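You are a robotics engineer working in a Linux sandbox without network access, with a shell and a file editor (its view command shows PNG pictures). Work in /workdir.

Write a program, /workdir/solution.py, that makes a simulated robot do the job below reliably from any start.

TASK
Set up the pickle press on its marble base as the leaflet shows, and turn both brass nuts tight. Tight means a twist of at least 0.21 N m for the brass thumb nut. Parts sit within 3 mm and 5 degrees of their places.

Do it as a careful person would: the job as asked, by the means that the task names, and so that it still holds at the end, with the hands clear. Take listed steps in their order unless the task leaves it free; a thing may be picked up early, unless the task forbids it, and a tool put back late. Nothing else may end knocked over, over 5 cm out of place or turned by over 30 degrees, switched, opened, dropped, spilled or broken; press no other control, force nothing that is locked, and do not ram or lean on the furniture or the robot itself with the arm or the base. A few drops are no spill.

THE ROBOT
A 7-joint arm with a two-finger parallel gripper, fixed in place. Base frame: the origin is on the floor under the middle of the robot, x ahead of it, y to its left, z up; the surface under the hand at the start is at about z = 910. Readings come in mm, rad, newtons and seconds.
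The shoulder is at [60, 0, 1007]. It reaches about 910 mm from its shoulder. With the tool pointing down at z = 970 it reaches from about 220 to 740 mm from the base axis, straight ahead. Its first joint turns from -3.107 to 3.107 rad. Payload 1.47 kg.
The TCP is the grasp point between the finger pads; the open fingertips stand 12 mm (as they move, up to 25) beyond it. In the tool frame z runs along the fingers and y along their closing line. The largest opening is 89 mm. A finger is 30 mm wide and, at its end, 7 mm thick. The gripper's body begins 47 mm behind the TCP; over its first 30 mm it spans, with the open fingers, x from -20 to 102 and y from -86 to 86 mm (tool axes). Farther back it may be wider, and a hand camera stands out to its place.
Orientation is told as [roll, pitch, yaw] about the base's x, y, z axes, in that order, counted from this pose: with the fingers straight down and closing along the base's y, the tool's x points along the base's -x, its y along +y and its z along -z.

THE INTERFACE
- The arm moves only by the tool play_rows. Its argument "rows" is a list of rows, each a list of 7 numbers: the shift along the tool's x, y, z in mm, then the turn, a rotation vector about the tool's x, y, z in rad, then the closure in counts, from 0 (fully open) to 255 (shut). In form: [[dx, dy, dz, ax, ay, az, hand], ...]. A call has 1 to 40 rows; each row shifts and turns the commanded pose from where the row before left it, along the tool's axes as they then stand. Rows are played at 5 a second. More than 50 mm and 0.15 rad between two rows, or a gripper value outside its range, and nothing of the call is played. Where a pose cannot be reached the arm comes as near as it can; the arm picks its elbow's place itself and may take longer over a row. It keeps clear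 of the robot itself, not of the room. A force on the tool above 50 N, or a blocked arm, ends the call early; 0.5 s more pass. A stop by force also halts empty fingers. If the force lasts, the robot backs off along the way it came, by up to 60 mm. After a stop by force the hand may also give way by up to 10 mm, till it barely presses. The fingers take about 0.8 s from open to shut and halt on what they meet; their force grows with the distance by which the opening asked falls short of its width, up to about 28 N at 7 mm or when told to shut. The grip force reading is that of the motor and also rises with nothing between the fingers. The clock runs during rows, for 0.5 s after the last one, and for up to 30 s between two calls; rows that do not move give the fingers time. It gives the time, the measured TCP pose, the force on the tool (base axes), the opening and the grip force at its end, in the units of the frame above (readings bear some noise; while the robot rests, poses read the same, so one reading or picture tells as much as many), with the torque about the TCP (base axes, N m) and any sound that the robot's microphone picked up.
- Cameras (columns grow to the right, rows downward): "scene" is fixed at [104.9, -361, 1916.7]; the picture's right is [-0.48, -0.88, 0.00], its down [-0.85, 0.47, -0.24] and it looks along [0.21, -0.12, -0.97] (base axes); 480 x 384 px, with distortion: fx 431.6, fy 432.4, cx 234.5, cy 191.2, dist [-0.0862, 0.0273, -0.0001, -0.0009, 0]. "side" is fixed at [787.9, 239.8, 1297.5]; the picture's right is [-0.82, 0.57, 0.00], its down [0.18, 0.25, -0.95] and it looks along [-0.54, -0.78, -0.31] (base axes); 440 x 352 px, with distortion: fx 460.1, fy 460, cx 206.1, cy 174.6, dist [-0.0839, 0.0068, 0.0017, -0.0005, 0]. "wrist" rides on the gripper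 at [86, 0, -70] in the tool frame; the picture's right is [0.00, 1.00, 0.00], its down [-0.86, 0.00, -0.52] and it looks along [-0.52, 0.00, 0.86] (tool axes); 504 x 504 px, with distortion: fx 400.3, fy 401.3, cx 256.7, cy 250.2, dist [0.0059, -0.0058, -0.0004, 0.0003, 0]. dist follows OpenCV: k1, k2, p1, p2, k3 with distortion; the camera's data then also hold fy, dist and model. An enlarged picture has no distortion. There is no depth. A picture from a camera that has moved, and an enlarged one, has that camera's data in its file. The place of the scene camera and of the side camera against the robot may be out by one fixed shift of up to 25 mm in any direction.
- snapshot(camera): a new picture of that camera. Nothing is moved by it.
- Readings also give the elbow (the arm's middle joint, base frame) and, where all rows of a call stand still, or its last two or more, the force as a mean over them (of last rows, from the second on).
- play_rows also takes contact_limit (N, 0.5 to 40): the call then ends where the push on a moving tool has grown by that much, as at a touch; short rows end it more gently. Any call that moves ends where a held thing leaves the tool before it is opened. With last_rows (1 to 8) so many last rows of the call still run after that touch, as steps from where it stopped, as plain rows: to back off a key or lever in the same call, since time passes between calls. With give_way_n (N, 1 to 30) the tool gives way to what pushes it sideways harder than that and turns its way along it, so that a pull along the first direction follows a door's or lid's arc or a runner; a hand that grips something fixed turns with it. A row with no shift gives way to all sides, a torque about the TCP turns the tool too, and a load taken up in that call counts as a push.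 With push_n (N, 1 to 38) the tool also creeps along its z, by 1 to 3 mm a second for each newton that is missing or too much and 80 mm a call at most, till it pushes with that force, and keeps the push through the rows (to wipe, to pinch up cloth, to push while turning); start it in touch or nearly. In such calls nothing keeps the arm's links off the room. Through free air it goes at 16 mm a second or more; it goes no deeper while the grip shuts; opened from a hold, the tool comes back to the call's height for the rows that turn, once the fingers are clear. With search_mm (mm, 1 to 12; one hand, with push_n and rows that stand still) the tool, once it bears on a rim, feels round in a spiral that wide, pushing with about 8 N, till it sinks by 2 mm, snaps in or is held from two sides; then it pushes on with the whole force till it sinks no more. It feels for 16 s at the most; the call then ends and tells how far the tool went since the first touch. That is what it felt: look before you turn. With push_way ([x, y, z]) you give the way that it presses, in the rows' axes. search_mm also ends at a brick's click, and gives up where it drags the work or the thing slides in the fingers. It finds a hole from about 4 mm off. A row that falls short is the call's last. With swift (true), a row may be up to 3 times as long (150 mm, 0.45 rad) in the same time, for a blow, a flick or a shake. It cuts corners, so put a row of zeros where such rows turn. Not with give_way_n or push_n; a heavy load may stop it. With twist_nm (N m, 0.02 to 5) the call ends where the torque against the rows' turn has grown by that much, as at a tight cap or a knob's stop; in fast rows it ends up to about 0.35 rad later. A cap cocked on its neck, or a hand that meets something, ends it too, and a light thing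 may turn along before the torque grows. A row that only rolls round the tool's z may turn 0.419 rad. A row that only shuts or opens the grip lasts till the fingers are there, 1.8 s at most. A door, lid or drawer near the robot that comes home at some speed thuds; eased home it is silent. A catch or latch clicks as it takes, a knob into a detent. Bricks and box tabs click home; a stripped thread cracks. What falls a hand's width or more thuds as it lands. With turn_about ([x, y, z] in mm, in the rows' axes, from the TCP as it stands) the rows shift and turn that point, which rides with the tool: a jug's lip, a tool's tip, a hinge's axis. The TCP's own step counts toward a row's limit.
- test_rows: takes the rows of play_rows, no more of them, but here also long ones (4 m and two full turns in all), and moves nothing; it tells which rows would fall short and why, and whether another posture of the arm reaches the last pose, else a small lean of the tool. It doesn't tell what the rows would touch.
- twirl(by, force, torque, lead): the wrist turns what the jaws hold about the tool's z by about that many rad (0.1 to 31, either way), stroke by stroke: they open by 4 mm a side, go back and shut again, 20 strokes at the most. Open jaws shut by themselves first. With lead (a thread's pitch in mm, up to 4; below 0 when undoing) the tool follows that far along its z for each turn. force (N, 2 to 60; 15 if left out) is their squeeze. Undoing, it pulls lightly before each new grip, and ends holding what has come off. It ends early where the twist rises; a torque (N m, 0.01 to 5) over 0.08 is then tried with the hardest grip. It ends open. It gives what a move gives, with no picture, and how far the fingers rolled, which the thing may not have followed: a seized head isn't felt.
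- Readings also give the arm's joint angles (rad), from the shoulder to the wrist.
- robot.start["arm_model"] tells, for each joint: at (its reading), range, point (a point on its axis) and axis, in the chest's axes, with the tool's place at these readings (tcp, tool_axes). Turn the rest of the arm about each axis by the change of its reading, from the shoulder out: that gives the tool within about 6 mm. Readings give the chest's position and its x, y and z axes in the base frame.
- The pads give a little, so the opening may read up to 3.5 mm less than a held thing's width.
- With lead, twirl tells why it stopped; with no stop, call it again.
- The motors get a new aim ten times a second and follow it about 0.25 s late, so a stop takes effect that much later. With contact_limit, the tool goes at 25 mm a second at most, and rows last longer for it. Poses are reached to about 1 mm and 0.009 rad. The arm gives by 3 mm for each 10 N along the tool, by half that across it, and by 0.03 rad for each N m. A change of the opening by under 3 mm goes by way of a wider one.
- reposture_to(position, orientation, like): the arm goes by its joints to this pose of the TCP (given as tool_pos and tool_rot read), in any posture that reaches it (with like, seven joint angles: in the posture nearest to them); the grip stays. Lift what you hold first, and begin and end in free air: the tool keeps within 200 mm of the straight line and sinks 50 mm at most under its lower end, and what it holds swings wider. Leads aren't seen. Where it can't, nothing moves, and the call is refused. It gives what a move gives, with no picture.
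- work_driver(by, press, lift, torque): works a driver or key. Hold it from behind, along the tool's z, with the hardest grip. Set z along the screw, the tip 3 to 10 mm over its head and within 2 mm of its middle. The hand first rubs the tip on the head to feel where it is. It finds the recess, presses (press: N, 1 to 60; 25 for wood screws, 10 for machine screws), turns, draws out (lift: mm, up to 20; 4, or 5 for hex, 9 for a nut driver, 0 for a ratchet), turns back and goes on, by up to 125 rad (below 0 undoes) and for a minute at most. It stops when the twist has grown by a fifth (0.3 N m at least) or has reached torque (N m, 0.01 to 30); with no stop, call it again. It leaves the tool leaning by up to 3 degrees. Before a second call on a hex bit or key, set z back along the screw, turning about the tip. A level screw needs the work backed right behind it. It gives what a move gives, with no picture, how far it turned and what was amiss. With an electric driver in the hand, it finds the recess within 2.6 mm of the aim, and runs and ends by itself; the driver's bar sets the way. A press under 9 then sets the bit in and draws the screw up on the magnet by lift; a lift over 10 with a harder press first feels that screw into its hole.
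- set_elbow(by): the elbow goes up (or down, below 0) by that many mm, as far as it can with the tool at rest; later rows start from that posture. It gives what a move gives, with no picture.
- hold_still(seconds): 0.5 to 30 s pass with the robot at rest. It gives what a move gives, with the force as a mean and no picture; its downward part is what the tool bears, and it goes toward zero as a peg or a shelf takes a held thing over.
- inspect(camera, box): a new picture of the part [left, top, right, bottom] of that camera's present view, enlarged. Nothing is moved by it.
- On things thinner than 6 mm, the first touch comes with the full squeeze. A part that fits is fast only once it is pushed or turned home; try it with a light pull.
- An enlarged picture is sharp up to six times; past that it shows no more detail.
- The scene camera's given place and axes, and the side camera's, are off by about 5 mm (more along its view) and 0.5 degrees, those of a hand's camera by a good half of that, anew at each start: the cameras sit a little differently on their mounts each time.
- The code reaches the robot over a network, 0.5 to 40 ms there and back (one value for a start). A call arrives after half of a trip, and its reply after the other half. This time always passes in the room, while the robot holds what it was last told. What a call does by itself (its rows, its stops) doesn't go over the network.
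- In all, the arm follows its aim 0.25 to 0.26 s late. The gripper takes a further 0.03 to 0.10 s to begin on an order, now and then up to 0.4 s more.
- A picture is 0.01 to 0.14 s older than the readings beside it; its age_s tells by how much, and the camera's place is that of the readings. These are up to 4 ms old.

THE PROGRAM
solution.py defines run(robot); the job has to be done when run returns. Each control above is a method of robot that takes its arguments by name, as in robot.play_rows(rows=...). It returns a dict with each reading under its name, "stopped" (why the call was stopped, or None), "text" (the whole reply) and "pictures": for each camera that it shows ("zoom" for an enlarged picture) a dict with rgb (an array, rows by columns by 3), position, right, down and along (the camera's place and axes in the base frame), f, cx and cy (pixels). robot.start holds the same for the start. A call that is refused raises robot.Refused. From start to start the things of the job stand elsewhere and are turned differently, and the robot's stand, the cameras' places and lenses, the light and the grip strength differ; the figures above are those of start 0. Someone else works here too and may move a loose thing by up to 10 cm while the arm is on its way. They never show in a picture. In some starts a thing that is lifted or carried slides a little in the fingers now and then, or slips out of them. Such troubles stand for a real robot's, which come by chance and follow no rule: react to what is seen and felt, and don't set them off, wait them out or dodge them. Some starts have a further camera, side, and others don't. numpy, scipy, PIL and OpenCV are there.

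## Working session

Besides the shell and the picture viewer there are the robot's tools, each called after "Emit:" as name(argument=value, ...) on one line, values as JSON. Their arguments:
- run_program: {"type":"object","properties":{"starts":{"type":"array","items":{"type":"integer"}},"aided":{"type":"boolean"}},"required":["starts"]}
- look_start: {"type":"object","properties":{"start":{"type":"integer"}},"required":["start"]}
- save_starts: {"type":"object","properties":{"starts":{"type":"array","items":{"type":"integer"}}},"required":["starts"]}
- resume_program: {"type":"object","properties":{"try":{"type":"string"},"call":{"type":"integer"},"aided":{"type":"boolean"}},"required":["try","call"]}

Start 0 reads:
time_s: 0.0
tool_pos: [346.3, -156.0, 1247.3]
tool_rot: [0.0, 0.0, 0.0]
wrist_force: [1.2, 0.1, -1.0]
wrist_torque: [0.01, -0.01, -0.03]
width: 88.8
gripper_force: 0.0
joint angles: [-0.632, -0.326, 0.091, 1.536, 0.031, 1.93, 2.608]
elbow: [28.0, 29.8, 1300.9]
chest position: [0.1, 0.1, 1007.1]
chest axes: [[1.0, 0.0002, 0.0], [-0.0002, 1.0, 0.0], [0.0, 0.0, 1.0]]
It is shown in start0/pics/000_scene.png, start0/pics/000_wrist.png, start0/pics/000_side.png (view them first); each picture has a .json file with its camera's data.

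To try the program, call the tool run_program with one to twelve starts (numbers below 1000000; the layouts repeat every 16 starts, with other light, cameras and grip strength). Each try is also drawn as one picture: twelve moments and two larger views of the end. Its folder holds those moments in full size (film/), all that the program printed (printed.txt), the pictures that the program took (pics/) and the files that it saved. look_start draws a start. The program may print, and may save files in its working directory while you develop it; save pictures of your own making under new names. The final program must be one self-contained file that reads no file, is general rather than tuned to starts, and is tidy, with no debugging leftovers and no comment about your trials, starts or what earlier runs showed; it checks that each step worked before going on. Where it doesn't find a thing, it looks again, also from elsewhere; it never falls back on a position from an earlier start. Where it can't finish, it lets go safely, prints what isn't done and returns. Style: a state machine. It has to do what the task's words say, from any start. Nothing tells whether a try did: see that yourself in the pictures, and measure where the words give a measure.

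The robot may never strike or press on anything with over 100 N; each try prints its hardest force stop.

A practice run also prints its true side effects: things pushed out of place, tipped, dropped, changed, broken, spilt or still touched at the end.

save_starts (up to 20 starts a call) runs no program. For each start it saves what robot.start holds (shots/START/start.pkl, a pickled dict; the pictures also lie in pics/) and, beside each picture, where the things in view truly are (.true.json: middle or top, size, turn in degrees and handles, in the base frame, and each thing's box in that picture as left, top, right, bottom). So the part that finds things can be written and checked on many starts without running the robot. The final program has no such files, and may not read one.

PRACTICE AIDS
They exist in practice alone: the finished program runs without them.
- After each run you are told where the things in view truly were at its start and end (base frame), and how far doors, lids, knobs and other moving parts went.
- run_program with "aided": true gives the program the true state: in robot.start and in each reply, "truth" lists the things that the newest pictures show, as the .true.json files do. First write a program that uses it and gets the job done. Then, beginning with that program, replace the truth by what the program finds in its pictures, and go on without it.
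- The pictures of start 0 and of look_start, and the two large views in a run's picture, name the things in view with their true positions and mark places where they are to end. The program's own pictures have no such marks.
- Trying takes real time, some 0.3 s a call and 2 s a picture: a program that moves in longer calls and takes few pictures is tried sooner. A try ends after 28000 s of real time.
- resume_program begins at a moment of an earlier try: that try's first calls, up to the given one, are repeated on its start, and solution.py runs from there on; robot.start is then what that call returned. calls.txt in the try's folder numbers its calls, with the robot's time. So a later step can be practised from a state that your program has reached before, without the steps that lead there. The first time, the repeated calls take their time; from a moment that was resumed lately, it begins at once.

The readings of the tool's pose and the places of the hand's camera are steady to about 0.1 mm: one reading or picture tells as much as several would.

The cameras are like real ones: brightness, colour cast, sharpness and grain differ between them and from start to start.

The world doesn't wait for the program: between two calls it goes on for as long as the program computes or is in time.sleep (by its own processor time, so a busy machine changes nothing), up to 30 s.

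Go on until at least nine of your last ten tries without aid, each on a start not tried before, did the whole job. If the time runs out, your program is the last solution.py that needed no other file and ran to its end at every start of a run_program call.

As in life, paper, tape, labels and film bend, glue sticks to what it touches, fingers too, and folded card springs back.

```bash
cd /workdir; ls -laR . | head -50; cat start0/pics/*.json; nproc; free -g; python3 -c "import cv2, scipy, numpy; print(cv2.__version__, scipy.__version__, numpy.__version__)"
```

```text
.:
total 16
drwxr-xr-x  4 agent agent 4096 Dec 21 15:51 .
drwxr-xr-x 22 root  root  4096 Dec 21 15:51 ..
drwxr-xr-x  2 agent agent 4096 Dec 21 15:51 pics
drwxr-xr-x  3 agent agent 4096 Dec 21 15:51 start0

./pics:
total 8
drwxr-xr-x 2 agent agent 4096 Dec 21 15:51 .
drwxr-xr-x 4 agent agent 4096 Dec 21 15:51 ..

./start0:
total 12
drwxr-xr-x 3 agent agent 4096 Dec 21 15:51 .
drwxr-xr-x 4 agent agent 4096 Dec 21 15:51 ..
drwxr-xr-x 2 agent agent 4096 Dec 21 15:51 pics

./start0/pics:
total 964
drwxr-xr-x 2 agent agent   4096 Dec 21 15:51 .
drwxr-xr-x 3 agent agent   4096 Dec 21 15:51 ..
-rw-r--r-- 1 agent agent    276 Jan  1  1970 000_scene.json
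-rw-r--r-- 1 agent agent 328364 Jan  1  1970 000_scene.png
-rw-r--r-- 1 agent agent    273 Jan  1  1970 000_side.json
-rw-r--r-- 1 agent agent 238076 Jan  1  1970 000_side.png
-rw-r--r-- 1 agent agent    275 Jan  1  1970 000_wrist.json
-rw-r--r-- 1 agent agent 390311 Jan  1  1970 000_wrist.png
{"position": [104.9, -361.0, 1916.7], "right": [-0.4807, -0.8769, 0.0], "down": [-0.851, 0.4665, -0.2413], "along": [0.2116, -0.116, -0.9705], "f": 431.6, "cx": 234.5, "cy": 191.2, "fy": 432.4, "dist": [-0.0862, 0.0273, -0.0001, -0.0009, 0], "model": "radial", "age_s": 0.023}{"position": [787.9, 239.8, 1297.5], "right": [-0.8199, 0.5725, 0.0], "down": [0.1765, 0.2527, -0.9513], "along": [-0.5446, -0.78, -0.3083], "f": 460.1, "cx": 206.1, "cy": 174.6, "fy": 460.0, "dist": [-0.0839, 0.0068, 0.0017, -0.0005, 0], "model": "radial", "age_s": 0.046}{"position": [260.5, -155.9, 1317.3], "right": [0.0009, 1.0, -0.0002], "down": [0.8558, -0.0006, 0.5173], "along": [0.5173, -0.0006, -0.8558], "f": 400.3, "cx": 256.7, "cy": 250.2, "fy": 401.3, "dist": [0.0059, -0.0058, -0.0004, 0.0003, 0], "model": "radial", "age_s": 0.023}2
               total        used        free      shared  buff/cache   available
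Mem:               3           0           3           0           0           3
Swap:              0           0           0
4.12.0 1.16.1 2.3.5
```

View /workdir/start0/pics/000_scene.png

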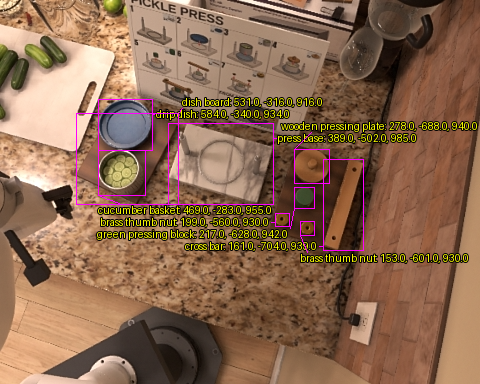

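View /workdir/start0/pics/000_wrist.png

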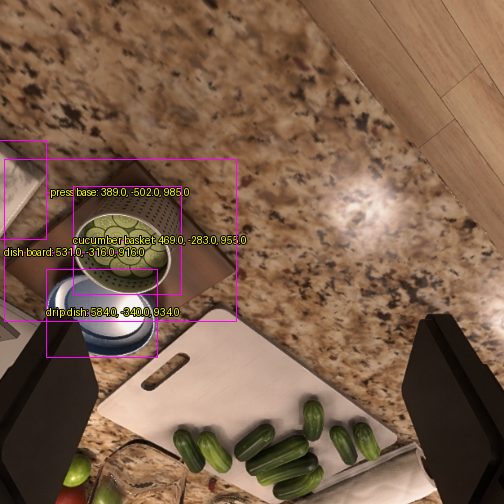

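View /workdir/start0/pics/000_side.png

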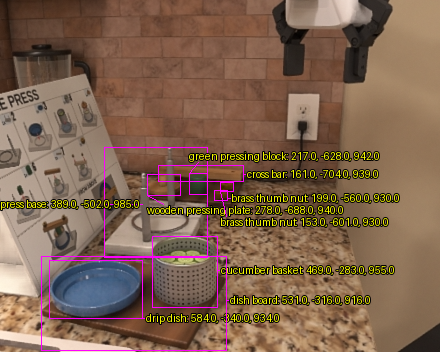

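Emit:
save_starts(starts=[0,1,2,3,4,5,6,7,8,9,10,11,12,13,14,15])

```text
shots/0: start.pkl, pics/000_scene.true.json, pics/000_wrist.true.json, pics/000_side.true.json
shots/1: start.pkl, pics/000_scene.true.json, pics/000_wrist.true.json, pics/000_side.true.json
shots/2: start.pkl, pics/000_scene.true.json, pics/000_wrist.true.json, pics/000_side.true.json
shots/3: start.pkl, pics/000_scene.true.json, pics/000_wrist.true.json, pics/000_side.true.json
shots/4: start.pkl, pics/000_scene.true.json, pics/000_wrist.true.json, pics/000_side.true.json
shots/5: start.pkl, pics/000_scene.true.json, pics/000_wrist.true.json, pics/000_side.true.json
shots/6: start.pkl, pics/000_scene.true.json, pics/000_wrist.true.json, pics/000_side.true.json
shots/7: start.pkl, pics/000_scene.true.json, pics/000_wrist.true.json, pics/000_side.true.json
shots/8: start.pkl, pics/000_scene.true.json, pics/000_wrist.true.json, pics/000_side.true.json
shots/9: start.pkl, pics/000_scene.true.json, pics/000_wrist.true.json, pics/000_side.true.json
shots/10: start.pkl, pics/000_scene.true.json, pics/000_wrist.true.json, pics/000_side.true.json
shots/11: start.pkl, pics/000_scene.true.json, pics/000_wrist.true.json, pics/000_side.true.json
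shots/12: start.pkl, pics/000_scene.true.json, pics/000_wrist.true.json, pics/000_side.true.json
shots/13: start.pkl, pics/000_scene.true.json, pics/000_wrist.true.json, pics/000_side.true.json
shots/14: start.pkl, pics/000_scene.true.json, pics/000_wrist.true.json, pics/000_side.true.json
shots/15: start.pkl, pics/000_scene.true.json, pics/000_wrist.true.json, pics/000_side.true.json
```

```bash
cd /workdir; ls -R shots | head -40; cat shots/0/pics/*.true.json
```

```text
shots:
0
1
10
11
12
13
14
15
2
3
4
5
6
7
8
9

shots/0:
pics
start.pkl

shots/0/pics:
000_scene.json
000_scene.png
000_scene.true.json
000_side.json
000_side.png
000_side.true.json
000_wrist.json
000_wrist.png
000_wrist.true.json

shots/1:
pics
start.pkl

shots/1/pics:
000_scene.json
000_scene.png
{"time_s": 0.0, "things": [{"name": "press base", "centre": [389.0, -502.0, 985.0], "size": [220.0, 145.0, 150.0], "yaw": -135.0, "tilt": 0, "foot_top_z": [910.0, 1060.0], "box": [168, 123, 273, 204]}, {"name": "drip dish", "centre": [584.0, -340.0, 934.0], "size": [130.0, 130.0, 24.0], "yaw": -143.0, "tilt": 0, "foot_top_z": [922.0, 946.0], "box": [98, 99, 152, 150]}, {"name": "cucumber basket", "centre": [469.0, -283.0, 955.0], "size": [93.0, 93.0, 66.0], "yaw": -143.0, "tilt": 0, "foot_top_z": [922.0, 988.0], "box": [98, 150, 145, 195]}, {"name": "wooden pressing plate", "centre": [278.0, -688.0, 940.0], "size": [84.0, 84.0, 37.0], "yaw": -138.0, "tilt": 0, "foot_top_z": [922.0, 959.0], "box": [294, 149, 329, 183]}, {"name": "green pressing block", "centre": [217.0, -628.0, 942.0], "size": [42.0, 42.0, 40.0], "yaw": -138.0, "tilt": 0, "foot_top_z": [922.0, 962.0], "box": [294, 187, 314, 208]}, {"name": "cross bar", "centre": [161.0, -704.0, 939.0], "size": [216.0, 32.0, 18.0], "yaw": -48.0, "tilt": 0, "foot_top_z":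 [930.0, 948.0], "box": [323, 159, 363, 250]}, {"name": "brass thumb nut", "centre": [199.0, -560.0, 930.0], "size": [30.0, 30.0, 16.0], "yaw": -138.0, "tilt": 0, "foot_top_z": [922.0, 938.0], "box": [275, 213, 289, 226]}, {"name": "brass thumb nut", "centre": [153.0, -601.0, 930.0], "size": [30.0, 30.0, 16.0], "yaw": -138.0, "tilt": 0, "foot_top_z": [922.0, 938.0], "box": [300, 221, 314, 235]}, {"name": "dish board", "centre": [531.0, -316.0, 916.0], "size": [170.0, 220.0, 12.0], "yaw": -143.0, "tilt": 0, "foot_top_z": [910.0, 922.0], "box": [76, 113, 178, 204]}]}{"time_s": 0.0, "things": [{"name": "press base", "centre": [389.0, -502.0, 985.0], "size": [220.0, 145.0, 150.0], "yaw": -135.0, "tilt": 0, "foot_top_z": [910.0, 1060.0], "box": [104, 147, 207, 257]}, {"name": "drip dish", "centre": [584.0, -340.0, 934.0], "size": [130.0, 130.0, 24.0], "yaw": -143.0, "tilt": 0, "foot_top_z": [922.0, 946.0], "box": [49, 260, 142, 318]}, {"name": "cucumber basket", "centre": [469.0, -283.0, 955.0], "size": [93.0, 93.0, 66.0], "yaw": -143.0, "tilt": 0, "foot_top_z": [922.0, 988.0], "box": [152, 236, 217, 307]}, {"name": "wooden pressing plate", "centre": [278.0, -688.0, 940.0], "size": [84.0, 84.0, 37.0], "yaw": -138.0, "tilt": 0, "foot_top_z": [922.0, 959.0], "box": [147, 174, 180, 195]}, {"name": "green pressing block", "centre": [217.0, -628.0, 942.0], "size": [42.0, 42.0, 40.0], "yaw": -138.0, "tilt": 0, "foot_top_z": [922.0, 962.0], "box": [189, 173, 207, 194]}, {"name": "cross bar", "centre": [161.0, -704.0, 939.0], "size": [216.0, 32.0, 18.0], "yaw": -48.0, "tilt": 0, "foot_top_z": [930.0, 948.0], "box": [158, 165, 243, 181]}, {"name": "brass thumb nut", "centre": [199.0, -560.0, 930.0], "size": [30.0, 30.0, 16.0], "yaw": -138.0, "tilt": 0, "foot_top_z": [922.0, 938.0], "box":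 [214, 190, 227, 200]}, {"name": "brass thumb nut", "centre": [153.0, -601.0, 930.0], "size": [30.0, 30.0, 16.0], "yaw": -138.0, "tilt": 0, "foot_top_z": [922.0, 938.0], "box": [220, 182, 233, 191]}, {"name": "dish board", "centre": [531.0, -316.0, 916.0], "size": [170.0, 220.0, 12.0], "yaw": -143.0, "tilt": 0, "foot_top_z": [910.0, 922.0], "box": [41, 256, 226, 350]}]}{"time_s": 0.0, "things": [{"name": "press base", "centre": [389.0, -502.0, 985.0], "size": [220.0, 145.0, 150.0], "yaw": -135.0, "tilt": 0, "foot_top_z": [910.0, 1060.0], "box": [-1, 140, 46, 239]}, {"name": "drip dish", "centre": [584.0, -340.0, 934.0], "size": [130.0, 130.0, 24.0], "yaw": -143.0, "tilt": 0, "foot_top_z": [922.0, 946.0], "box": [46, 269, 157, 357]}, {"name": "cucumber basket", "centre": [469.0, -283.0, 955.0], "size": [93.0, 93.0, 66.0], "yaw": -143.0, "tilt": 0, "foot_top_z": [922.0, 988.0], "box": [73, 186, 181, 294]}, {"name": "wooden pressing plate", "centre": [278.0, -688.0, 940.0], "size": [84.0, 84.0, 37.0], "yaw": -138.0, "tilt": 0, "foot_top_z": [922.0, 959.0]}, {"name": "green pressing block", "centre": [217.0, -628.0, 942.0], "size": [42.0, 42.0, 40.0], "yaw": -138.0, "tilt": 0, "foot_top_z": [922.0, 962.0]}, {"name": "cross bar", "centre": [161.0, -704.0, 939.0], "size": [216.0, 32.0, 18.0], "yaw": -48.0, "tilt": 0, "foot_top_z": [930.0, 948.0]}, {"name": "brass thumb nut", "centre": [199.0, -560.0, 930.0], "size": [30.0, 30.0, 16.0], "yaw": -138.0, "tilt": 0, "foot_top_z": [922.0, 938.0]}, {"name": "brass thumb nut", "centre": [153.0, -601.0, 930.0], "size": [30.0, 30.0, 16.0], "yaw": -138.0, "tilt": 0, "foot_top_z": [922.0, 938.0]}, {"name": "dish board", "centre": [531.0, -316.0, 916.0], "size": [170.0, 220.0, 12.0], "yaw": -143.0, "tilt": 0, "foot_top_z": [910.0, 922.0],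 "box": [4, 159, 236, 321]}]}
```

```bash
cd /workdir; cat > /tmp/a.py <<'E'
import pickle, json, numpy as np, cv2
d=pickle.load(open('shots/0/start.pkl','rb'))
for k,v in d.items():
    if k=='pictures':
        for c,p in v.items(): print(c,{a:(b.shape if a=='rgb' else b) for a,b in p.items()})
    else: print(k,v)
ims=[]
for s in range(16):
    d=pickle.load(open(f'shots/{s}/start.pkl','rb'))
    t=json.load(open(f'shots/{s}/pics/000_scene.true.json'))
    print(s,d['tool_pos'],d['tool_rot'],list(d['pictures']), d['pictures']['scene']['position'], d['pictures']['scene']['rgb'].shape)
    for th in t['things']: print('    ',th['name'],th['centre'],th['size'],th['yaw'],th['foot_top_z'])
    im=d['pictures']['scene']['rgb'][:,:,::-1].copy()
    im=cv2.resize(im,(480,384))
    cv2.putText(im,str(s),(5,20),0,0.7,(0,255,255),2)
    ims.append(im)
for j in range(2):
    cv2.imwrite(f'/tmp/m{j}.png',np.vstack([np.hstack(ims[j*8+i*4:j*8+i*4+4]) for i in range(2)]))
E
python3 /tmp/a.py
```

```text
stopped None
text time_s: 0.0
tool_pos: [346.3, -156.0, 1247.3]
tool_rot: [0.0, 0.0, 0.0]
wrist_force: [1.2, 0.1, -1.0]
wrist_torque: [0.01, -0.01, -0.03]
width: 88.8
gripper_force: 0.0
joint angles: [-0.632, -0.326, 0.091, 1.536, 0.031, 1.93, 2.608]
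elbow: [28.0, 29.8, 1300.9]
chest position: [0.1, 0.1, 1007.1]
chest axes: [[1.0, 0.0002, 0.0], [-0.0002, 1.0, 0.0], [0.0, 0.0, 1.0]]
time_s 0.0
tool_pos [346.3, -156.0, 1247.3]
tool_rot [0.0, 0.0, 0.0]
wrist_force [1.2, 0.1, -1.0]
wrist_torque [0.01, -0.01, -0.03]
width 88.8
gripper_force 0.0
joint angles [-0.632, -0.326, 0.091, 1.536, 0.031, 1.93, 2.608]
elbow [28.0, 29.8, 1300.9]
chest position [0.1, 0.1, 1007.1]
chest axes [[1.0, 0.0002, 0.0], [-0.0002, 1.0, 0.0], [0.0, 0.0, 1.0]]
scene {'position': array([ 104.9, -361. , 1916.7]), 'right': array([-0.4807, -0.8769,  0.    ]), 'down': array([-0.851 ,  0.4665, -0.2413]), 'along': array([ 0.2116, -0.116 , -0.9705]), 'f': 431.6, 'cx': 234.5, 'cy': 191.2, 'fy': 432.4, 'dist': array([-0.0862,  0.0273, -0.0001, -0.0009,  0.    ]), 'model': 'radial', 'age_s': 0.023, 'rgb': (384, 480, 3)}
wrist {'position': array([ 260.5, -155.9, 1317.3]), 'right': array([ 9.e-04,  1.e+00, -2.e-04]), 'down': array([ 8.558e-01, -6.000e-04,  5.173e-01]), 'along': array([ 5.173e-01, -6.000e-04, -8.558e-01]), 'f': 400.3, 'cx': 256.7, 'cy': 250.2, 'fy': 401.3, 'dist': array([ 0.0059, -0.0058, -0.0004,  0.0003,  0.    ]), 'model': 'radial', 'age_s': 0.023, 'rgb': (504, 504, 3)}
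side {'position': array([ 787.9,  239.8, 1297.5]), 'right': array([-0.8199,  0.5725,  0.    ]), 'down': array([ 0.1765,  0.2527, -0.9513]), 'along': array([-0.5446, -0.78  , -0.3083]), 'f': 460.1, 'cx': 206.1, 'cy': 174.6, 'fy': 460.0, 'dist': array([-0.0839,  0.0068,  0.0017, -0.0005,  0.    ]), 'model': 'radial', 'age_s': 0.046, 'rgb': (352, 440, 3)}
arm_model {'at': [-0.63198, -0.32568, 0.09128, 1.53589, 0.03107, 1.92999, 2.607], 'range': [[-3.05433, 3.05433], [-2.02458, 2.05949], [-3.05433, 3.05433], [-0.05236, 3.15905], [-3.05433, 3.05433], [-1.65806, 3.10669], [-3.05433, 3.05433]], 'point': [[60.0, 0.0, 0.0], [60.0, 0.0, 0.0], [-15.6, 55.4, 277.6], [27.2, 30.0, 294.3], [280.9, -117.4, 487.2], [280.9, -117.4, 487.2], [346.3, -156.1, 390.2]], 'axis': [[0.0, 0.0, 1.0], [0.5907, 0.8069, 0.0], [-0.2581, 0.189, 0.9475], [0.5185, 0.8546, -0.0292], [0.8057, -0.4768, 0.3515], [0.5093, 0.8606, 0.0], [0.0, 0.0, -1.0]], 'slides': [False, False, False, False, False, False, False], 'tcp': [346.3, -156.1, 240.4], 'tool_axes': [[-1.0, -0.0002, 0.0], [-0.0002, 1.0, 0.0], [0.0, 0.0, -1.0]]}
0 [346.3, -156.0, 1247.3] [0.0, 0.0, 0.0] ['scene', 'wrist', 'side'] [ 104.9 -361.  1916.7] (384, 480, 3)
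     press base [389.0, -502.0, 985.0] [220.0, 145.0, 150.0] -135.0 [910.0, 1060.0]
     drip dish [584.0, -340.0, 934.0] [130.0, 130.0, 24.0] -143.0 [922.0, 946.0]
     cucumber basket [469.0, -283.0, 955.0] [93.0, 93.0, 66.0] -143.0 [922.0, 988.0]
     wooden pressing plate [278.0, -688.0, 940.0] [84.0, 84.0, 37.0] -138.0 [922.0, 959.0]
     green pressing block [217.0, -628.0, 942.0] [42.0, 42.0, 40.0] -138.0 [922.0, 962.0]
     cross bar [161.0, -704.0, 939.0] [216.0, 32.0, 18.0] -48.0 [930.0, 948.0]
     brass thumb nut [199.0, -560.0, 930.0] [30.0, 30.0, 16.0] -138.0 [922.0, 938.0]
     brass thumb nut [153.0, -601.0, 930.0] [30.0, 30.0, 16.0] -138.0 [922.0, 938.0]
     dish board [531.0, -316.0, 916.0] [170.0, 220.0, 12.0] -143.0 [910.0, 922.0]
1 [46.9, -317.0, 1262.7] [0.0, 0.0, 0.0] ['scene', 'wrist', 'side'] [  10.8 -406.2 1887. ] (384, 480, 3)
     press base [389.0, -502.0, 985.0] [220.0, 145.0, 150.0] -135.0 [910.0, 1060.0]
     drip dish [594.0, -370.0, 934.0] [130.0, 130.0, 24.0] -135.0 [922.0, 946.0]
     cucumber basket [469.0, -289.0, 955.0] [93.0, 93.0, 66.0] -162.0 [922.0, 988.0]
     wooden pressing plate [287.0, -677.0, 940.0] [84.0, 84.0, 37.0] -134.0 [922.0, 959.0]
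     green pressing block [190.0, -645.0, 942.0] [42.0, 42.0, 40.0] -142.0 [922.0, 962.0]
     cross bar [172.0, -702.0, 939.0] [216.0, 32.0, 18.0] -44.0 [930.0, 948.0]
     brass thumb nut [209.0, -584.0, 930.0] [30.0, 30.0, 16.0] -62.0 [922.0, 938.0]
     brass thumb nut [156.0, -600.0, 930.0] [30.0, 30.0, 16.0] -134.0 [922.0, 938.0]
     blender plug [-53.0, -562.0, 1060.0] [23.0, 22.0, 17.0] 135.0 [1049.0, 1071.0]
2 [16.2, -391.0, 1224.2] [0.0, 0.0, 0.002] ['scene', 'wrist', 'side'] [ 205.  -216.7 1889.1] (384, 480, 3)
     press base [354.0, -423.0, 985.0] [220.0, 145.0, 150.0] 139.0 [910.0, 1060.0]
     drip dish [594.0, -370.0, 934.0] [130.0, 130.0, 24.0] -135.0 [922.0, 946.0]
     cucumber basket [454.0, -300.0, 955.0] [93.0, 93.0, 66.0] 105.0 [922.0, 988.0]
     wooden pressing plate [298.0, -673.0, 940.0] [84.0, 84.0, 37.0] -134.0 [922.0, 959.0]
     green pressing block [233.0, -618.0, 942.0] [42.0, 42.0, 40.0] -134.0 [922.0, 962.0]
     cross bar [183.0, -699.0, 939.0] [216.0, 32.0, 18.0] -44.0 [930.0, 948.0]
     brass thumb nut [287.0, -518.0, 918.0] [30.0, 30.0, 16.0] -57.0 [910.0, 926.0]
     brass thumb nut [164.0, -615.0, 930.0] [30.0, 30.0, 16.0] -128.0 [922.0, 938.0]
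     blender plug [-53.0, -562.0, 1060.0] [23.0, 22.0, 17.0] 135.0 [1049.0, 1071.0]
3 [462.6, -185.5, 1188.2] [0.0, 0.0, 0.0] ['scene', 'wrist', 'side'] [  67.5 -220.1 1857.5] (384, 480, 3)
     press base [389.0, -502.0, 985.0] [220.0, 145.0, 150.0] -135.0 [910.0, 1060.0]
     drip dish [594.0, -370.0, 934.0] [130.0, 130.0, 24.0] -135.0 [922.0, 946.0]
     cucumber basket [472.0, -330.0, 955.0] [93.0, 93.0, 66.0] -135.0 [922.0, 988.0]
     wooden pressing plate [312.0, -672.0, 940.0] [84.0, 84.0, 37.0] -135.0 [922.0, 959.0]
     green pressing block [248.0, -616.0, 942.0] [42.0, 42.0, 40.0] -135.0 [922.0, 962.0]
     cross bar [196.0, -695.0, 939.0] [216.0, 32.0, 18.0] -45.0 [930.0, 948.0]
     brass thumb nut [226.0, -549.0, 930.0] [30.0, 30.0, 16.0] -135.0 [922.0, 938.0]
     brass thumb nut [175.0, -584.0, 930.0] [30.0, 30.0, 16.0] -1.0 [922.0, 938.0]
     dish board [537.0, -353.0, 916.0] [170.0, 220.0, 12.0] -135.0 [910.0, 922.0]
     pickling cucumber [795.0, -68.0, 934.0] [80.0, 32.0, 30.0] -177.0 [917.0, 952.0]
4 [-79.8, -383.3, 1195.0] [0.0, 0.0, 0.0] ['scene', 'wrist', 'side'] [ 293.7 -171.5 1923.6] (384, 480, 3)
     press base [389.0, -502.0, 985.0] [220.0, 145.0, 150.0] -135.0 [910.0, 1060.0]
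     drip dish [594.0, -370.0, 934.0] [130.0, 130.0, 24.0] -135.0 [922.0, 946.0]
     cucumber basket [467.0, -298.0, 955.0] [93.0, 93.0, 66.0] -29.0 [922.0, 988.0]
     wooden pressing plate [295.0, -679.0, 940.0] [84.0, 84.0, 37.0] -132.0 [922.0, 959.0]
     green pressing block [229.0, -626.0, 942.0] [42.0, 42.0, 40.0] -132.0 [922.0, 962.0]
     cross bar [181.0, -707.0, 939.0] [216.0, 32.0, 18.0] -42.0 [930.0, 948.0]
     brass thumb nut [204.0, -560.0, 930.0] [30.0, 30.0, 16.0] -132.0 [922.0, 938.0]
     brass thumb nut [150.0, -600.0, 930.0] [30.0, 30.0, 16.0] -13.0 [922.0, 938.0]
     blender plug [-53.0, -562.0, 1060.0] [23.0, 22.0, 17.0] 135.0 [1049.0, 1071.0]
5 [254.3, -297.8, 1248.7] [0.0, 0.0, 0.0] ['scene', 'wrist', 'side'] [ 210.5 -371.7 1921.3] (384, 480, 3)
     press base [389.0, -431.0, 985.0] [220.0, 145.0, 150.0] -135.0 [910.0, 1060.0]
     drip dish [594.0, -300.0, 934.0] [130.0, 130.0, 24.0] -135.0 [922.0, 946.0]
     cucumber basket [499.0, -182.0, 955.0] [93.0, 93.0, 66.0] -141.0 [922.0, 988.0]
     wooden pressing plate [312.0, -602.0, 940.0] [84.0, 84.0, 37.0] -135.0 [922.0, 959.0]
     green pressing block [222.0, -566.0, 942.0] [42.0, 42.0, 40.0] -55.0 [922.0, 962.0]
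     cross bar [196.0, -624.0, 939.0] [216.0, 32.0, 18.0] -45.0 [930.0, 948.0]
     brass thumb nut [208.0, -475.0, 930.0] [30.0, 30.0, 16.0] -81.0 [922.0, 938.0]
     brass thumb nut [183.0, -522.0, 930.0] [30.0, 30.0, 16.0] -135.0 [922.0, 938.0]
     blender plug [-53.0, -491.0, 1060.0] [23.0, 22.0, 17.0] 135.0 [1049.0, 1071.0]
     bar board [241.0, -580.0, 920.0] [170.0, 220.0, 20.0] -135.0 [910.0, 930.0]
     dish board [537.0, -283.0, 916.0] [170.0, 220.0, 12.0] -135.0 [910.0, 922.0]
     pickle press leaflet [544.0, -544.0, 1055.0] [420.0, 136.0, 290.0] -135.0 [910.0, 1200.0]
6 [168.7, 352.8, 1248.9] [0.0, 0.0, 0.0] ['scene', 'wrist', 'side'] [  44.1  241.6 2223.2] (384, 480, 3)
     press base [473.0, 357.0, 985.0] [220.0, 145.0, 150.0] 54.0 [910.0, 1060.0]
     drip dish [348.0, 605.0, 934.0] [130.0, 130.0, 24.0] -40.0 [922.0, 946.0]
     cucumber basket [248.0, 509.0, 955.0] [93.0, 93.0, 66.0] -39.0 [922.0, 988.0]
     wooden pressing plate [651.0, 296.0, 940.0] [84.0, 84.0, 37.0] -43.0 [922.0, 959.0]
     green pressing block [597.0, 230.0, 942.0] [42.0, 42.0, 40.0] -43.0 [922.0, 962.0]
     cross bar [698.0, 141.0, 919.0] [216.0, 32.0, 18.0] 46.0 [910.0, 928.0]
     brass thumb nut [641.0, 196.0, 930.0] [30.0, 30.0, 16.0] -46.0 [922.0, 938.0]
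     brass thumb nut [606.0, 149.0, 930.0] [30.0, 30.0, 16.0] 130.0 [922.0, 938.0]
     dish board [336.0, 547.0, 916.0] [170.0, 220.0, 12.0] -40.0 [910.0, 922.0]
7 [256.9, -295.6, 1225.9] [0.0, 0.0, 0.002] ['scene', 'wrist', 'side'] [ 225.2 -290.  1923.3] (384, 480, 3)
     press base [341.0, -396.0, 985.0] [220.0, 145.0, 150.0] 130.0 [910.0, 1060.0]
     drip dish [583.0, -268.0, 934.0] [130.0, 130.0, 24.0] -132.0 [922.0, 946.0]
     cucumber basket [458.0, -236.0, 955.0] [93.0, 93.0, 66.0] -132.0 [922.0, 988.0]
     wooden pressing plate [296.0, -602.0, 940.0] [84.0, 84.0, 37.0] -138.0 [922.0, 959.0]
     green pressing block [236.0, -543.0, 942.0] [42.0, 42.0, 40.0] -138.0 [922.0, 962.0]
     cross bar [179.0, -619.0, 939.0] [216.0, 32.0, 18.0] -48.0 [930.0, 948.0]
     brass thumb nut [217.0, -474.0, 930.0] [30.0, 30.0, 16.0] -138.0 [922.0, 938.0]
     brass thumb nut [171.0, -516.0, 930.0] [30.0, 30.0, 16.0] -138.0 [922.0, 938.0]
     blender plug [-53.0, -491.0, 1060.0] [23.0, 22.0, 17.0] 135.0 [1049.0, 1071.0]
     dish board [525.0, -255.0, 916.0] [170.0, 220.0, 12.0] -132.0 [910.0, 922.0]
     bar board [226.0, -577.0, 920.0] [170.0, 220.0, 20.0] -138.0 [910.0, 930.0]
     pickle press leaflet [544.0, -544.0, 1055.0] [420.0, 136.0, 290.0] -135.0 [910.0, 1200.0]
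8 [329.6, -235.7, 1194.7] [0.0, 0.0, 0.0] ['scene', 'wrist', 'side'] [  14.1 -463.1 1873.6] (384, 480, 3)
     press base [389.0, -502.0, 985.0] [220.0, 145.0, 150.0] -135.0 [910.0, 1060.0]
     drip dish [594.0, -370.0, 934.0] [130.0, 130.0, 24.0] -135.0 [922.0, 946.0]
     cucumber basket [502.0, -250.0, 955.0] [93.0, 93.0, 66.0] 26.0 [922.0, 988.0]
     wooden pressing plate [312.0, -672.0, 940.0] [84.0, 84.0, 37.0] -135.0 [922.0, 959.0]
     green pressing block [225.0, -634.0, 942.0] [42.0, 42.0, 40.0] 38.0 [922.0, 962.0]
     cross bar [196.0, -695.0, 939.0] [216.0, 32.0, 18.0] -45.0 [930.0, 948.0]
     brass thumb nut [248.0, -573.0, 930.0] [30.0, 30.0, 16.0] 146.0 [922.0, 938.0]
     brass thumb nut [177.0, -577.0, 930.0] [30.0, 30.0, 16.0] 158.0 [922.0, 938.0]
     dish board [537.0, -353.0, 916.0] [170.0, 220.0, 12.0] -135.0 [910.0, 922.0]
9 [238.2, -316.3, 1159.0] [0.0, 0.0, 0.0] ['scene', 'wrist', 'side'] [ 300.2 -617.1 1887.3] (384, 480, 3)
     press base [328.0, -391.0, 985.0] [220.0, 145.0, 150.0] -39.0 [910.0, 1060.0]
     drip dish [583.0, -307.0, 934.0] [130.0, 130.0, 24.0] -136.0 [922.0, 946.0]
     cucumber basket [418.0, -254.0, 955.0] [93.0, 93.0, 66.0] -160.0 [922.0, 988.0]
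     wooden pressing plate [297.0, -606.0, 940.0] [84.0, 84.0, 37.0] -133.0 [922.0, 959.0]
     green pressing block [255.0, -524.0, 942.0] [42.0, 42.0, 40.0] -47.0 [922.0, 962.0]
     cross bar [181.0, -632.0, 939.0] [216.0, 32.0, 18.0] -43.0 [930.0, 948.0]
     brass thumb nut [208.0, -485.0, 930.0] [30.0, 30.0, 16.0] -133.0 [922.0, 938.0]
     brass thumb nut [165.0, -530.0, 930.0] [30.0, 30.0, 16.0] -133.0 [922.0, 938.0]
     blender plug [-53.0, -491.0, 1060.0] [23.0, 22.0, 17.0] 135.0 [1049.0, 1071.0]
     bar board [225.0, -586.0, 920.0] [170.0, 220.0, 20.0] -133.0 [910.0, 930.0]
     dish board [527.0, -289.0, 916.0] [170.0, 220.0, 12.0] -136.0 [910.0, 922.0]Traceback (most recent call last):
  File "/tmp/a.py", line 12, in <module>
    for th in t['things']: print('    ',th['name'],th['centre'],th['size'],th['yaw'],th['foot_top_z'])
                                                                ~~^^^^^^^^
KeyError: 'size'
```

View /tmp/m0.png

```text
The path /tmp/m0.png does not exist. Please provide a valid path.
```

View /tmp/m1.png

```text
The path /tmp/m1.png does not exist. Please provide a valid path.
```

```bash
cd /workdir; cat > /tmp/a.py <<'E'
import pickle, json, numpy as np, cv2
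ims=[]
for s in range(16):
    d=pickle.load(open(f'shots/{s}/start.pkl','rb'))
    t=json.load(open(f'shots/{s}/pics/000_scene.true.json'))
    if s>=9:
      print(s,d['tool_pos'],d['tool_rot'],list(d['pictures']), d['pictures']['scene']['position'], d['pictures']['scene']['rgb'].shape)
      for th in t['things']: print('    ',th['name'],th.get('centre'),th.get('yaw'),th.get('foot_top_z'), th if 'size' not in th else '')
    im=d['pictures']['scene']['rgb'][:,:,::-1].copy()
    im=cv2.resize(im,(480,384))
    cv2.putText(im,str(s),(5,20),0,0.7,(0,255,255),2)
    ims.append(im)
for j in range(2):
    cv2.imwrite(f'/tmp/m{j}.png',np.vstack([np.hstack(ims[j*8+i*4:j*8+i*4+4]) for i in range(2)]))
E
python3 /tmp/a.py
```

```text
9 [238.2, -316.3, 1159.0] [0.0, 0.0, 0.0] ['scene', 'wrist', 'side'] [ 300.2 -617.1 1887.3] (384, 480, 3)
     press base [328.0, -391.0, 985.0] -39.0 [910.0, 1060.0] 
     drip dish [583.0, -307.0, 934.0] -136.0 [922.0, 946.0] 
     cucumber basket [418.0, -254.0, 955.0] -160.0 [922.0, 988.0] 
     wooden pressing plate [297.0, -606.0, 940.0] -133.0 [922.0, 959.0] 
     green pressing block [255.0, -524.0, 942.0] -47.0 [922.0, 962.0] 
     cross bar [181.0, -632.0, 939.0] -43.0 [930.0, 948.0] 
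     brass thumb nut [208.0, -485.0, 930.0] -133.0 [922.0, 938.0] 
     brass thumb nut [165.0, -530.0, 930.0] -133.0 [922.0, 938.0] 
     blender plug [-53.0, -491.0, 1060.0] 135.0 [1049.0, 1071.0] 
     bar board [225.0, -586.0, 920.0] -133.0 [910.0, 930.0] 
     dish board [527.0, -289.0, 916.0] -136.0 [910.0, 922.0] 
     bowl cupboard drawer [237.0, -413.0, 786.0] None None {'name': 'bowl cupboard drawer', 'centre': [237.0, -413.0, 786.0], 'handles': [[63.0, -240.0, 803.0]], 'moves': 'slides', 'axis': [-0.71, 0.71, 0.0], 'now': 0.0, 'shut_open': [0.0, 475.0]}
     pickle press leaflet [544.0, -544.0, 1055.0] -135.0 [910.0, 1200.0] 
10 [311.9, -73.9, 1176.1] [0.0, 0.0, 0.0] ['scene', 'wrist', 'side'] [ 256.2 -183.3 1915.3] (384, 480, 3)
     press base [389.0, -431.0, 985.0] -135.0 [910.0, 1060.0] 
     drip dish [598.0, -285.0, 934.0] -130.0 [922.0, 946.0] 
     cucumber basket [481.0, -209.0, 955.0] 37.0 [922.0, 988.0] 
     wooden pressing plate [312.0, -602.0, 940.0] -135.0 [922.0, 959.0] 
     green pressing block [236.0, -563.0, 942.0] 39.0 [922.0, 962.0] 
     cross bar [196.0, -624.0, 939.0] -45.0 [930.0, 948.0] 
     brass thumb nut [226.0, -478.0, 930.0] -135.0 [922.0, 938.0] 
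     brass thumb nut [183.0, -522.0, 930.0] -135.0 [922.0, 938.0] 
     dish board [540.0, -272.0, 916.0] -130.0 [910.0, 922.0] 
11 [182.9, -399.5, 1219.7] [0.0, 0.0, 0.0] ['scene', 'wrist', 'side'] [ 201.3 -727.1 1885.2] (384, 480, 3)
     press base [318.0, -502.0, 985.0] -135.0 [910.0, 1060.0] 
     drip dish [523.0, -370.0, 934.0] -135.0 [922.0, 946.0] 
     cucumber basket [446.0, -247.0, 955.0] -34.0 [922.0, 988.0] 
     wooden pressing plate [212.0, -684.0, 940.0] -133.0 [922.0, 959.0] 
     green pressing block [146.0, -630.0, 942.0] -133.0 [922.0, 962.0] 
     cross bar [97.0, -711.0, 939.0] -43.0 [930.0, 948.0] 
     brass thumb nut [122.0, -563.0, 930.0] -133.0 [922.0, 938.0] 
     brass thumb nut [80.0, -609.0, 930.0] -133.0 [922.0, 938.0] 
     blender plug [-123.0, -562.0, 1060.0] 135.0 [1049.0, 1071.0] 
     bar board [140.0, -665.0, 920.0] -133.0 [910.0, 930.0] 
     pickle press leaflet [474.0, -615.0, 1055.0] -135.0 [910.0, 1200.0] 
     dish board [467.0, -353.0, 916.0] -135.0 [910.0, 922.0] 
12 [362.3, -214.3, 1237.3] [0.0, 0.0, 0.0] ['scene', 'wrist', 'side'] [ 199.5   57.4 1888.1] (384, 480, 3)
     press base [530.0, -30.0, 985.0] -90.0 [910.0, 1060.0] 
     drip dish [582.0, 208.0, 934.0] -90.0 [922.0, 946.0] 
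     cucumber basket [467.0, 150.0, 955.0] -90.0 [922.0, 988.0] 
     wooden pressing plate [596.0, -205.0, 940.0] -90.0 [922.0, 959.0] 
     green pressing block [511.0, -210.0, 942.0] -90.0 [922.0, 962.0] 
     cross bar [530.0, -303.0, 939.0] 0.0 [930.0, 948.0] 
     brass thumb nut [448.0, -178.0, 930.0] -90.0 [922.0, 938.0] 
     brass thumb nut [437.0, -256.0, 930.0] -17.0 [922.0, 938.0] 
     blender plug [260.0, -385.0, 1060.0] 180.0 [1049.0, 1071.0] 
     bar board [530.0, -240.0, 920.0] -90.0 [910.0, 930.0] 
     blender cord [548.0, -383.0, 925.0] None None {'name': 'blender cord', 'centre': [548.0, -383.0, 925.0], 'corners': [[909.0, -384.0, 925.0], [915.0, -372.0, 927.0], [258.0, -385.0, 986.0], [258.0, -385.0, 986.0]], 'top_z': 1040.0, 'box': [313, -12, 446, 220]}
13 [87.2, -426.3, 1182.7] [0.0, 0.0, 0.0] ['scene', 'wrist', 'side'] [ 177.1 -261.1 1905.6] (384, 480, 3)
     press base [232.0, -494.0, 985.0] 116.0 [910.0, 1060.0] 
     drip dish [488.0, -406.0, 934.0] -135.0 [922.0, 946.0] 
     cucumber basket [338.0, -344.0, 955.0] 34.0 [922.0, 988.0] 
     wooden pressing plate [206.0, -708.0, 940.0] -135.0 [922.0, 959.0] 
     green pressing block [111.0, -655.0, 942.0] -134.0 [922.0, 962.0] 
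     cross bar [90.0, -730.0, 939.0] -45.0 [930.0, 948.0] 
     brass thumb nut [120.0, -584.0, 930.0] -135.0 [922.0, 938.0] 
     brass thumb nut [60.0, -627.0, 930.0] -37.0 [922.0, 938.0] 
     blender plug [-159.0, -597.0, 1060.0] 135.0 [1049.0, 1071.0] 
     bar board [134.0, -686.0, 920.0] -135.0 [910.0, 930.0] 
     bowl cupboard drawer [131.0, -519.0, 786.0] None None {'name': 'bowl cupboard drawer', 'centre': [131.0, -519.0, 786.0], 'handles': [[-43.0, -346.0, 803.0]], 'moves': 'slides', 'axis': [-0.71, 0.71, 0.0], 'now': 0.0, 'shut_open': [0.0, 475.0]}
     dish board [431.0, -389.0, 916.0] -135.0 [910.0, 922.0] 
     pickle press leaflet [438.0, -650.0, 1055.0] -135.0 [910.0, 1200.0] 
14 [-70.3, -367.2, 1232.7] [0.0, 0.0, 0.0] ['scene', 'wrist', 'side'] [ -14.2 -103.4 2222.2] (384, 480, 3)
     press base [340.0, -449.0, 985.0] -43.0 [910.0, 1060.0] 
     drip dish [611.0, -352.0, 934.0] -135.0 [922.0, 946.0] 
     cucumber basket [467.0, -284.0, 955.0] -129.0 [922.0, 988.0] 
     wooden pressing plate [303.0, -661.0, 940.0] -138.0 [922.0, 959.0] 
     green pressing block [243.0, -601.0, 942.0] -138.0 [922.0, 962.0] 
     cross bar [186.0, -677.0, 939.0] -48.0 [930.0, 948.0] 
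     brass thumb nut [225.0, -533.0, 930.0] -138.0 [922.0, 938.0] 
     brass thumb nut [179.0, -574.0, 930.0] -138.0 [922.0, 938.0] 
     blender plug [-53.0, -562.0, 1060.0] 135.0 [1049.0, 1071.0] 
15 [371.2, -124.0, 1234.0] [0.0, 0.0, 0.0] ['scene', 'wrist', 'side'] [ 406.1  274.5 1886. ] (384, 480, 3)
     press base [530.0, -30.0, 985.0] -90.0 [910.0, 1060.0] 
     drip dish [572.0, 231.0, 934.0] -84.0 [922.0, 946.0] 
     cucumber basket [443.0, 185.0, 955.0] 85.0 [922.0, 988.0] 
     wooden pressing plate [596.0, -205.0, 940.0] -90.0 [922.0, 959.0] 
     green pressing block [511.0, -210.0, 942.0] -90.0 [922.0, 962.0] 
     cross bar [530.0, -303.0, 939.0] 0.0 [930.0, 948.0] 
     brass thumb nut [448.0, -178.0, 930.0] -90.0 [922.0, 938.0] 
     brass thumb nut [435.0, -236.0, 930.0] 86.0 [922.0, 938.0] 
     bar board [530.0, -240.0, 920.0] -90.0 [910.0, 930.0] 
     pickle press leaflet [719.0, 0.0, 1055.0] -90.0 [910.0, 1200.0] 
     blender cord [548.0, -383.0, 925.0] None None {'name': 'blender cord', 'centre': [548.0, -383.0, 925.0], 'corners': [[909.0, -384.0, 925.0], [915.0, -372.0, 927.0], [258.0, -385.0, 986.0], [258.0, -385.0, 986.0]], 'top_z': 1040.0, 'box': [70, 43, 306, 66]}
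     bowl cupboard drawer [409.0, -125.0, 786.0] None None {'name': 'bowl cupboard drawer', 'centre': [409.0, -125.0, 786.0], 'handles': [[164.0, -125.0, 803.0]], 'moves': 'slides', 'axis': [-1.0, 0.0, 0.0], 'now': 0.0, 'shut_open': [0.0, 475.0]}
```

View /tmp/m0.png

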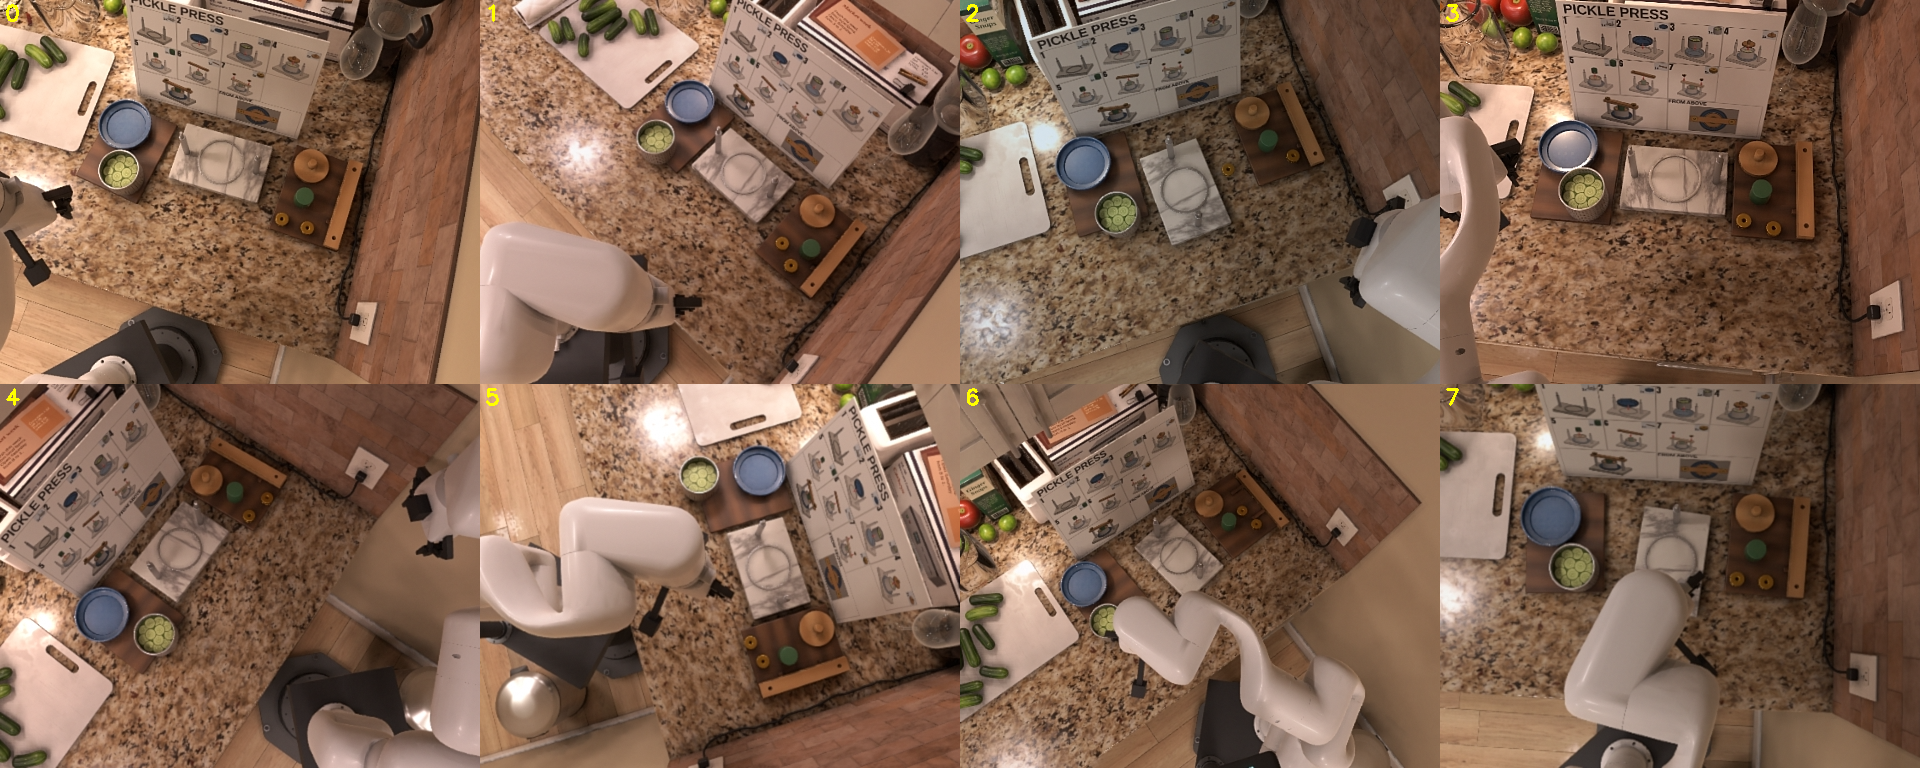

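View /tmp/m1.png

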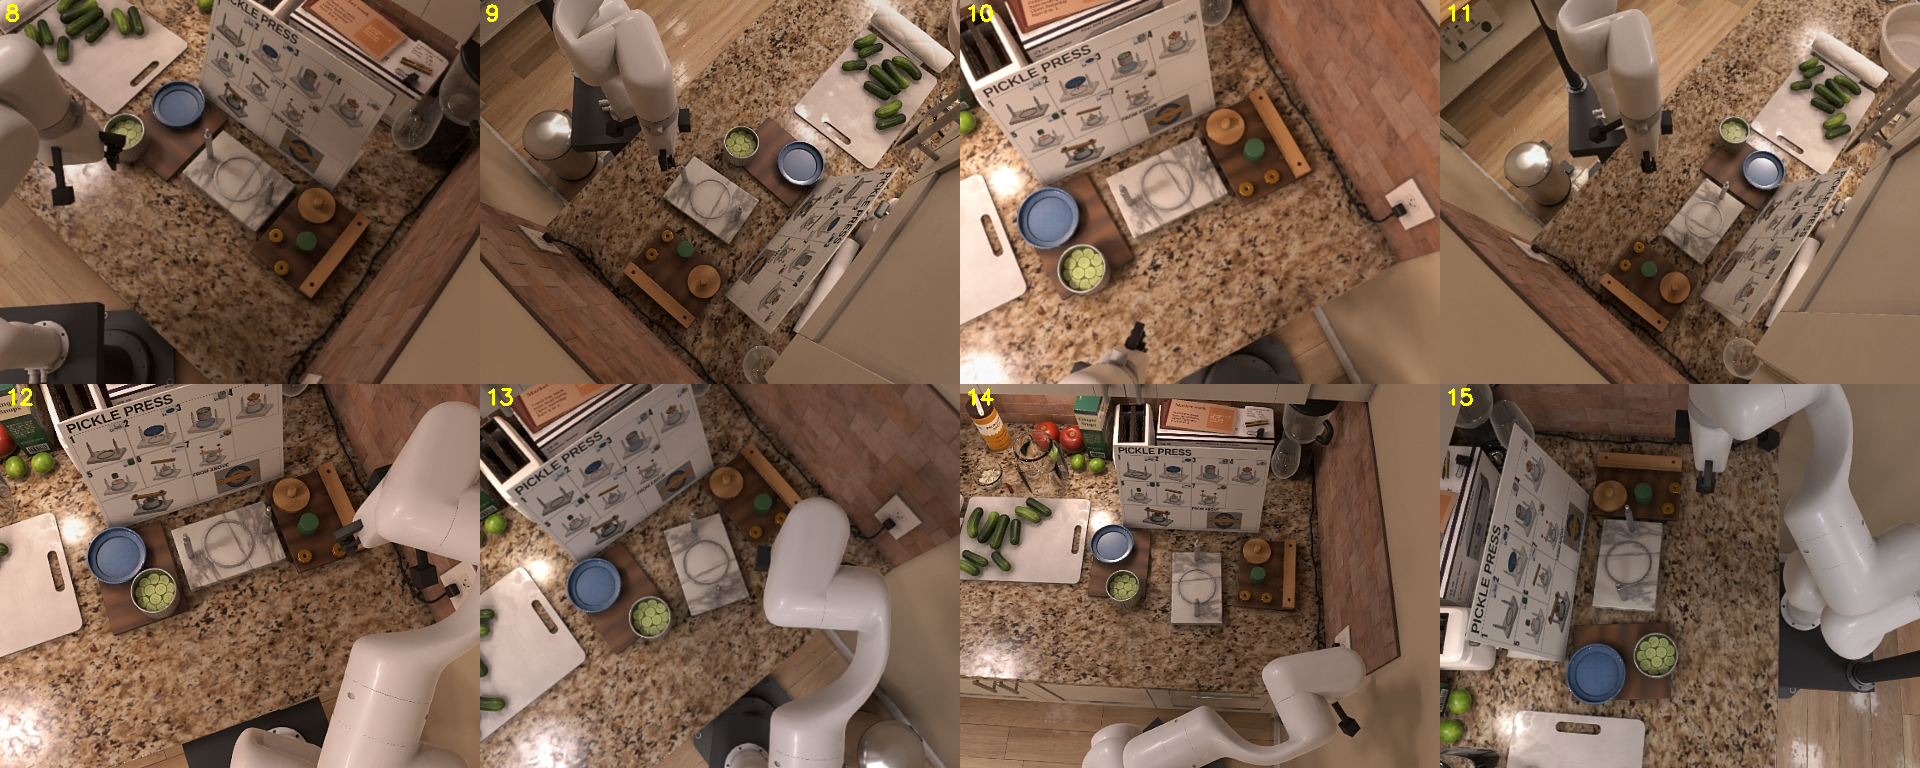

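```bash
cd /workdir; cat > solution.py <<'E'
import numpy as np
def run(robot):
    for cam,box in [('scene',[150,0,340,150]),('scene',[155,10,235,80]),('scene',[235,20,335,100]),('scene',[150,60,240,130]),('scene',[220,70,320,140]),('scene',[270,130,380,250]),('scene',[170,130,300,230]),('scene',[80,110,200,230]),('side',[0,60,130,260]),('side',[90,130,260,270]),('side',[40,220,230,350])]:
        r=robot.inspect(camera=cam,box=box)
        print(r['text'], {k:v for k,v in r['pictures']['zoom'].items() if k!='rgb'}, r['pictures']['zoom']['rgb'].shape)
    print([a for a in dir(robot) if not a.startswith('_')])
E
```

```text
(no output)
```

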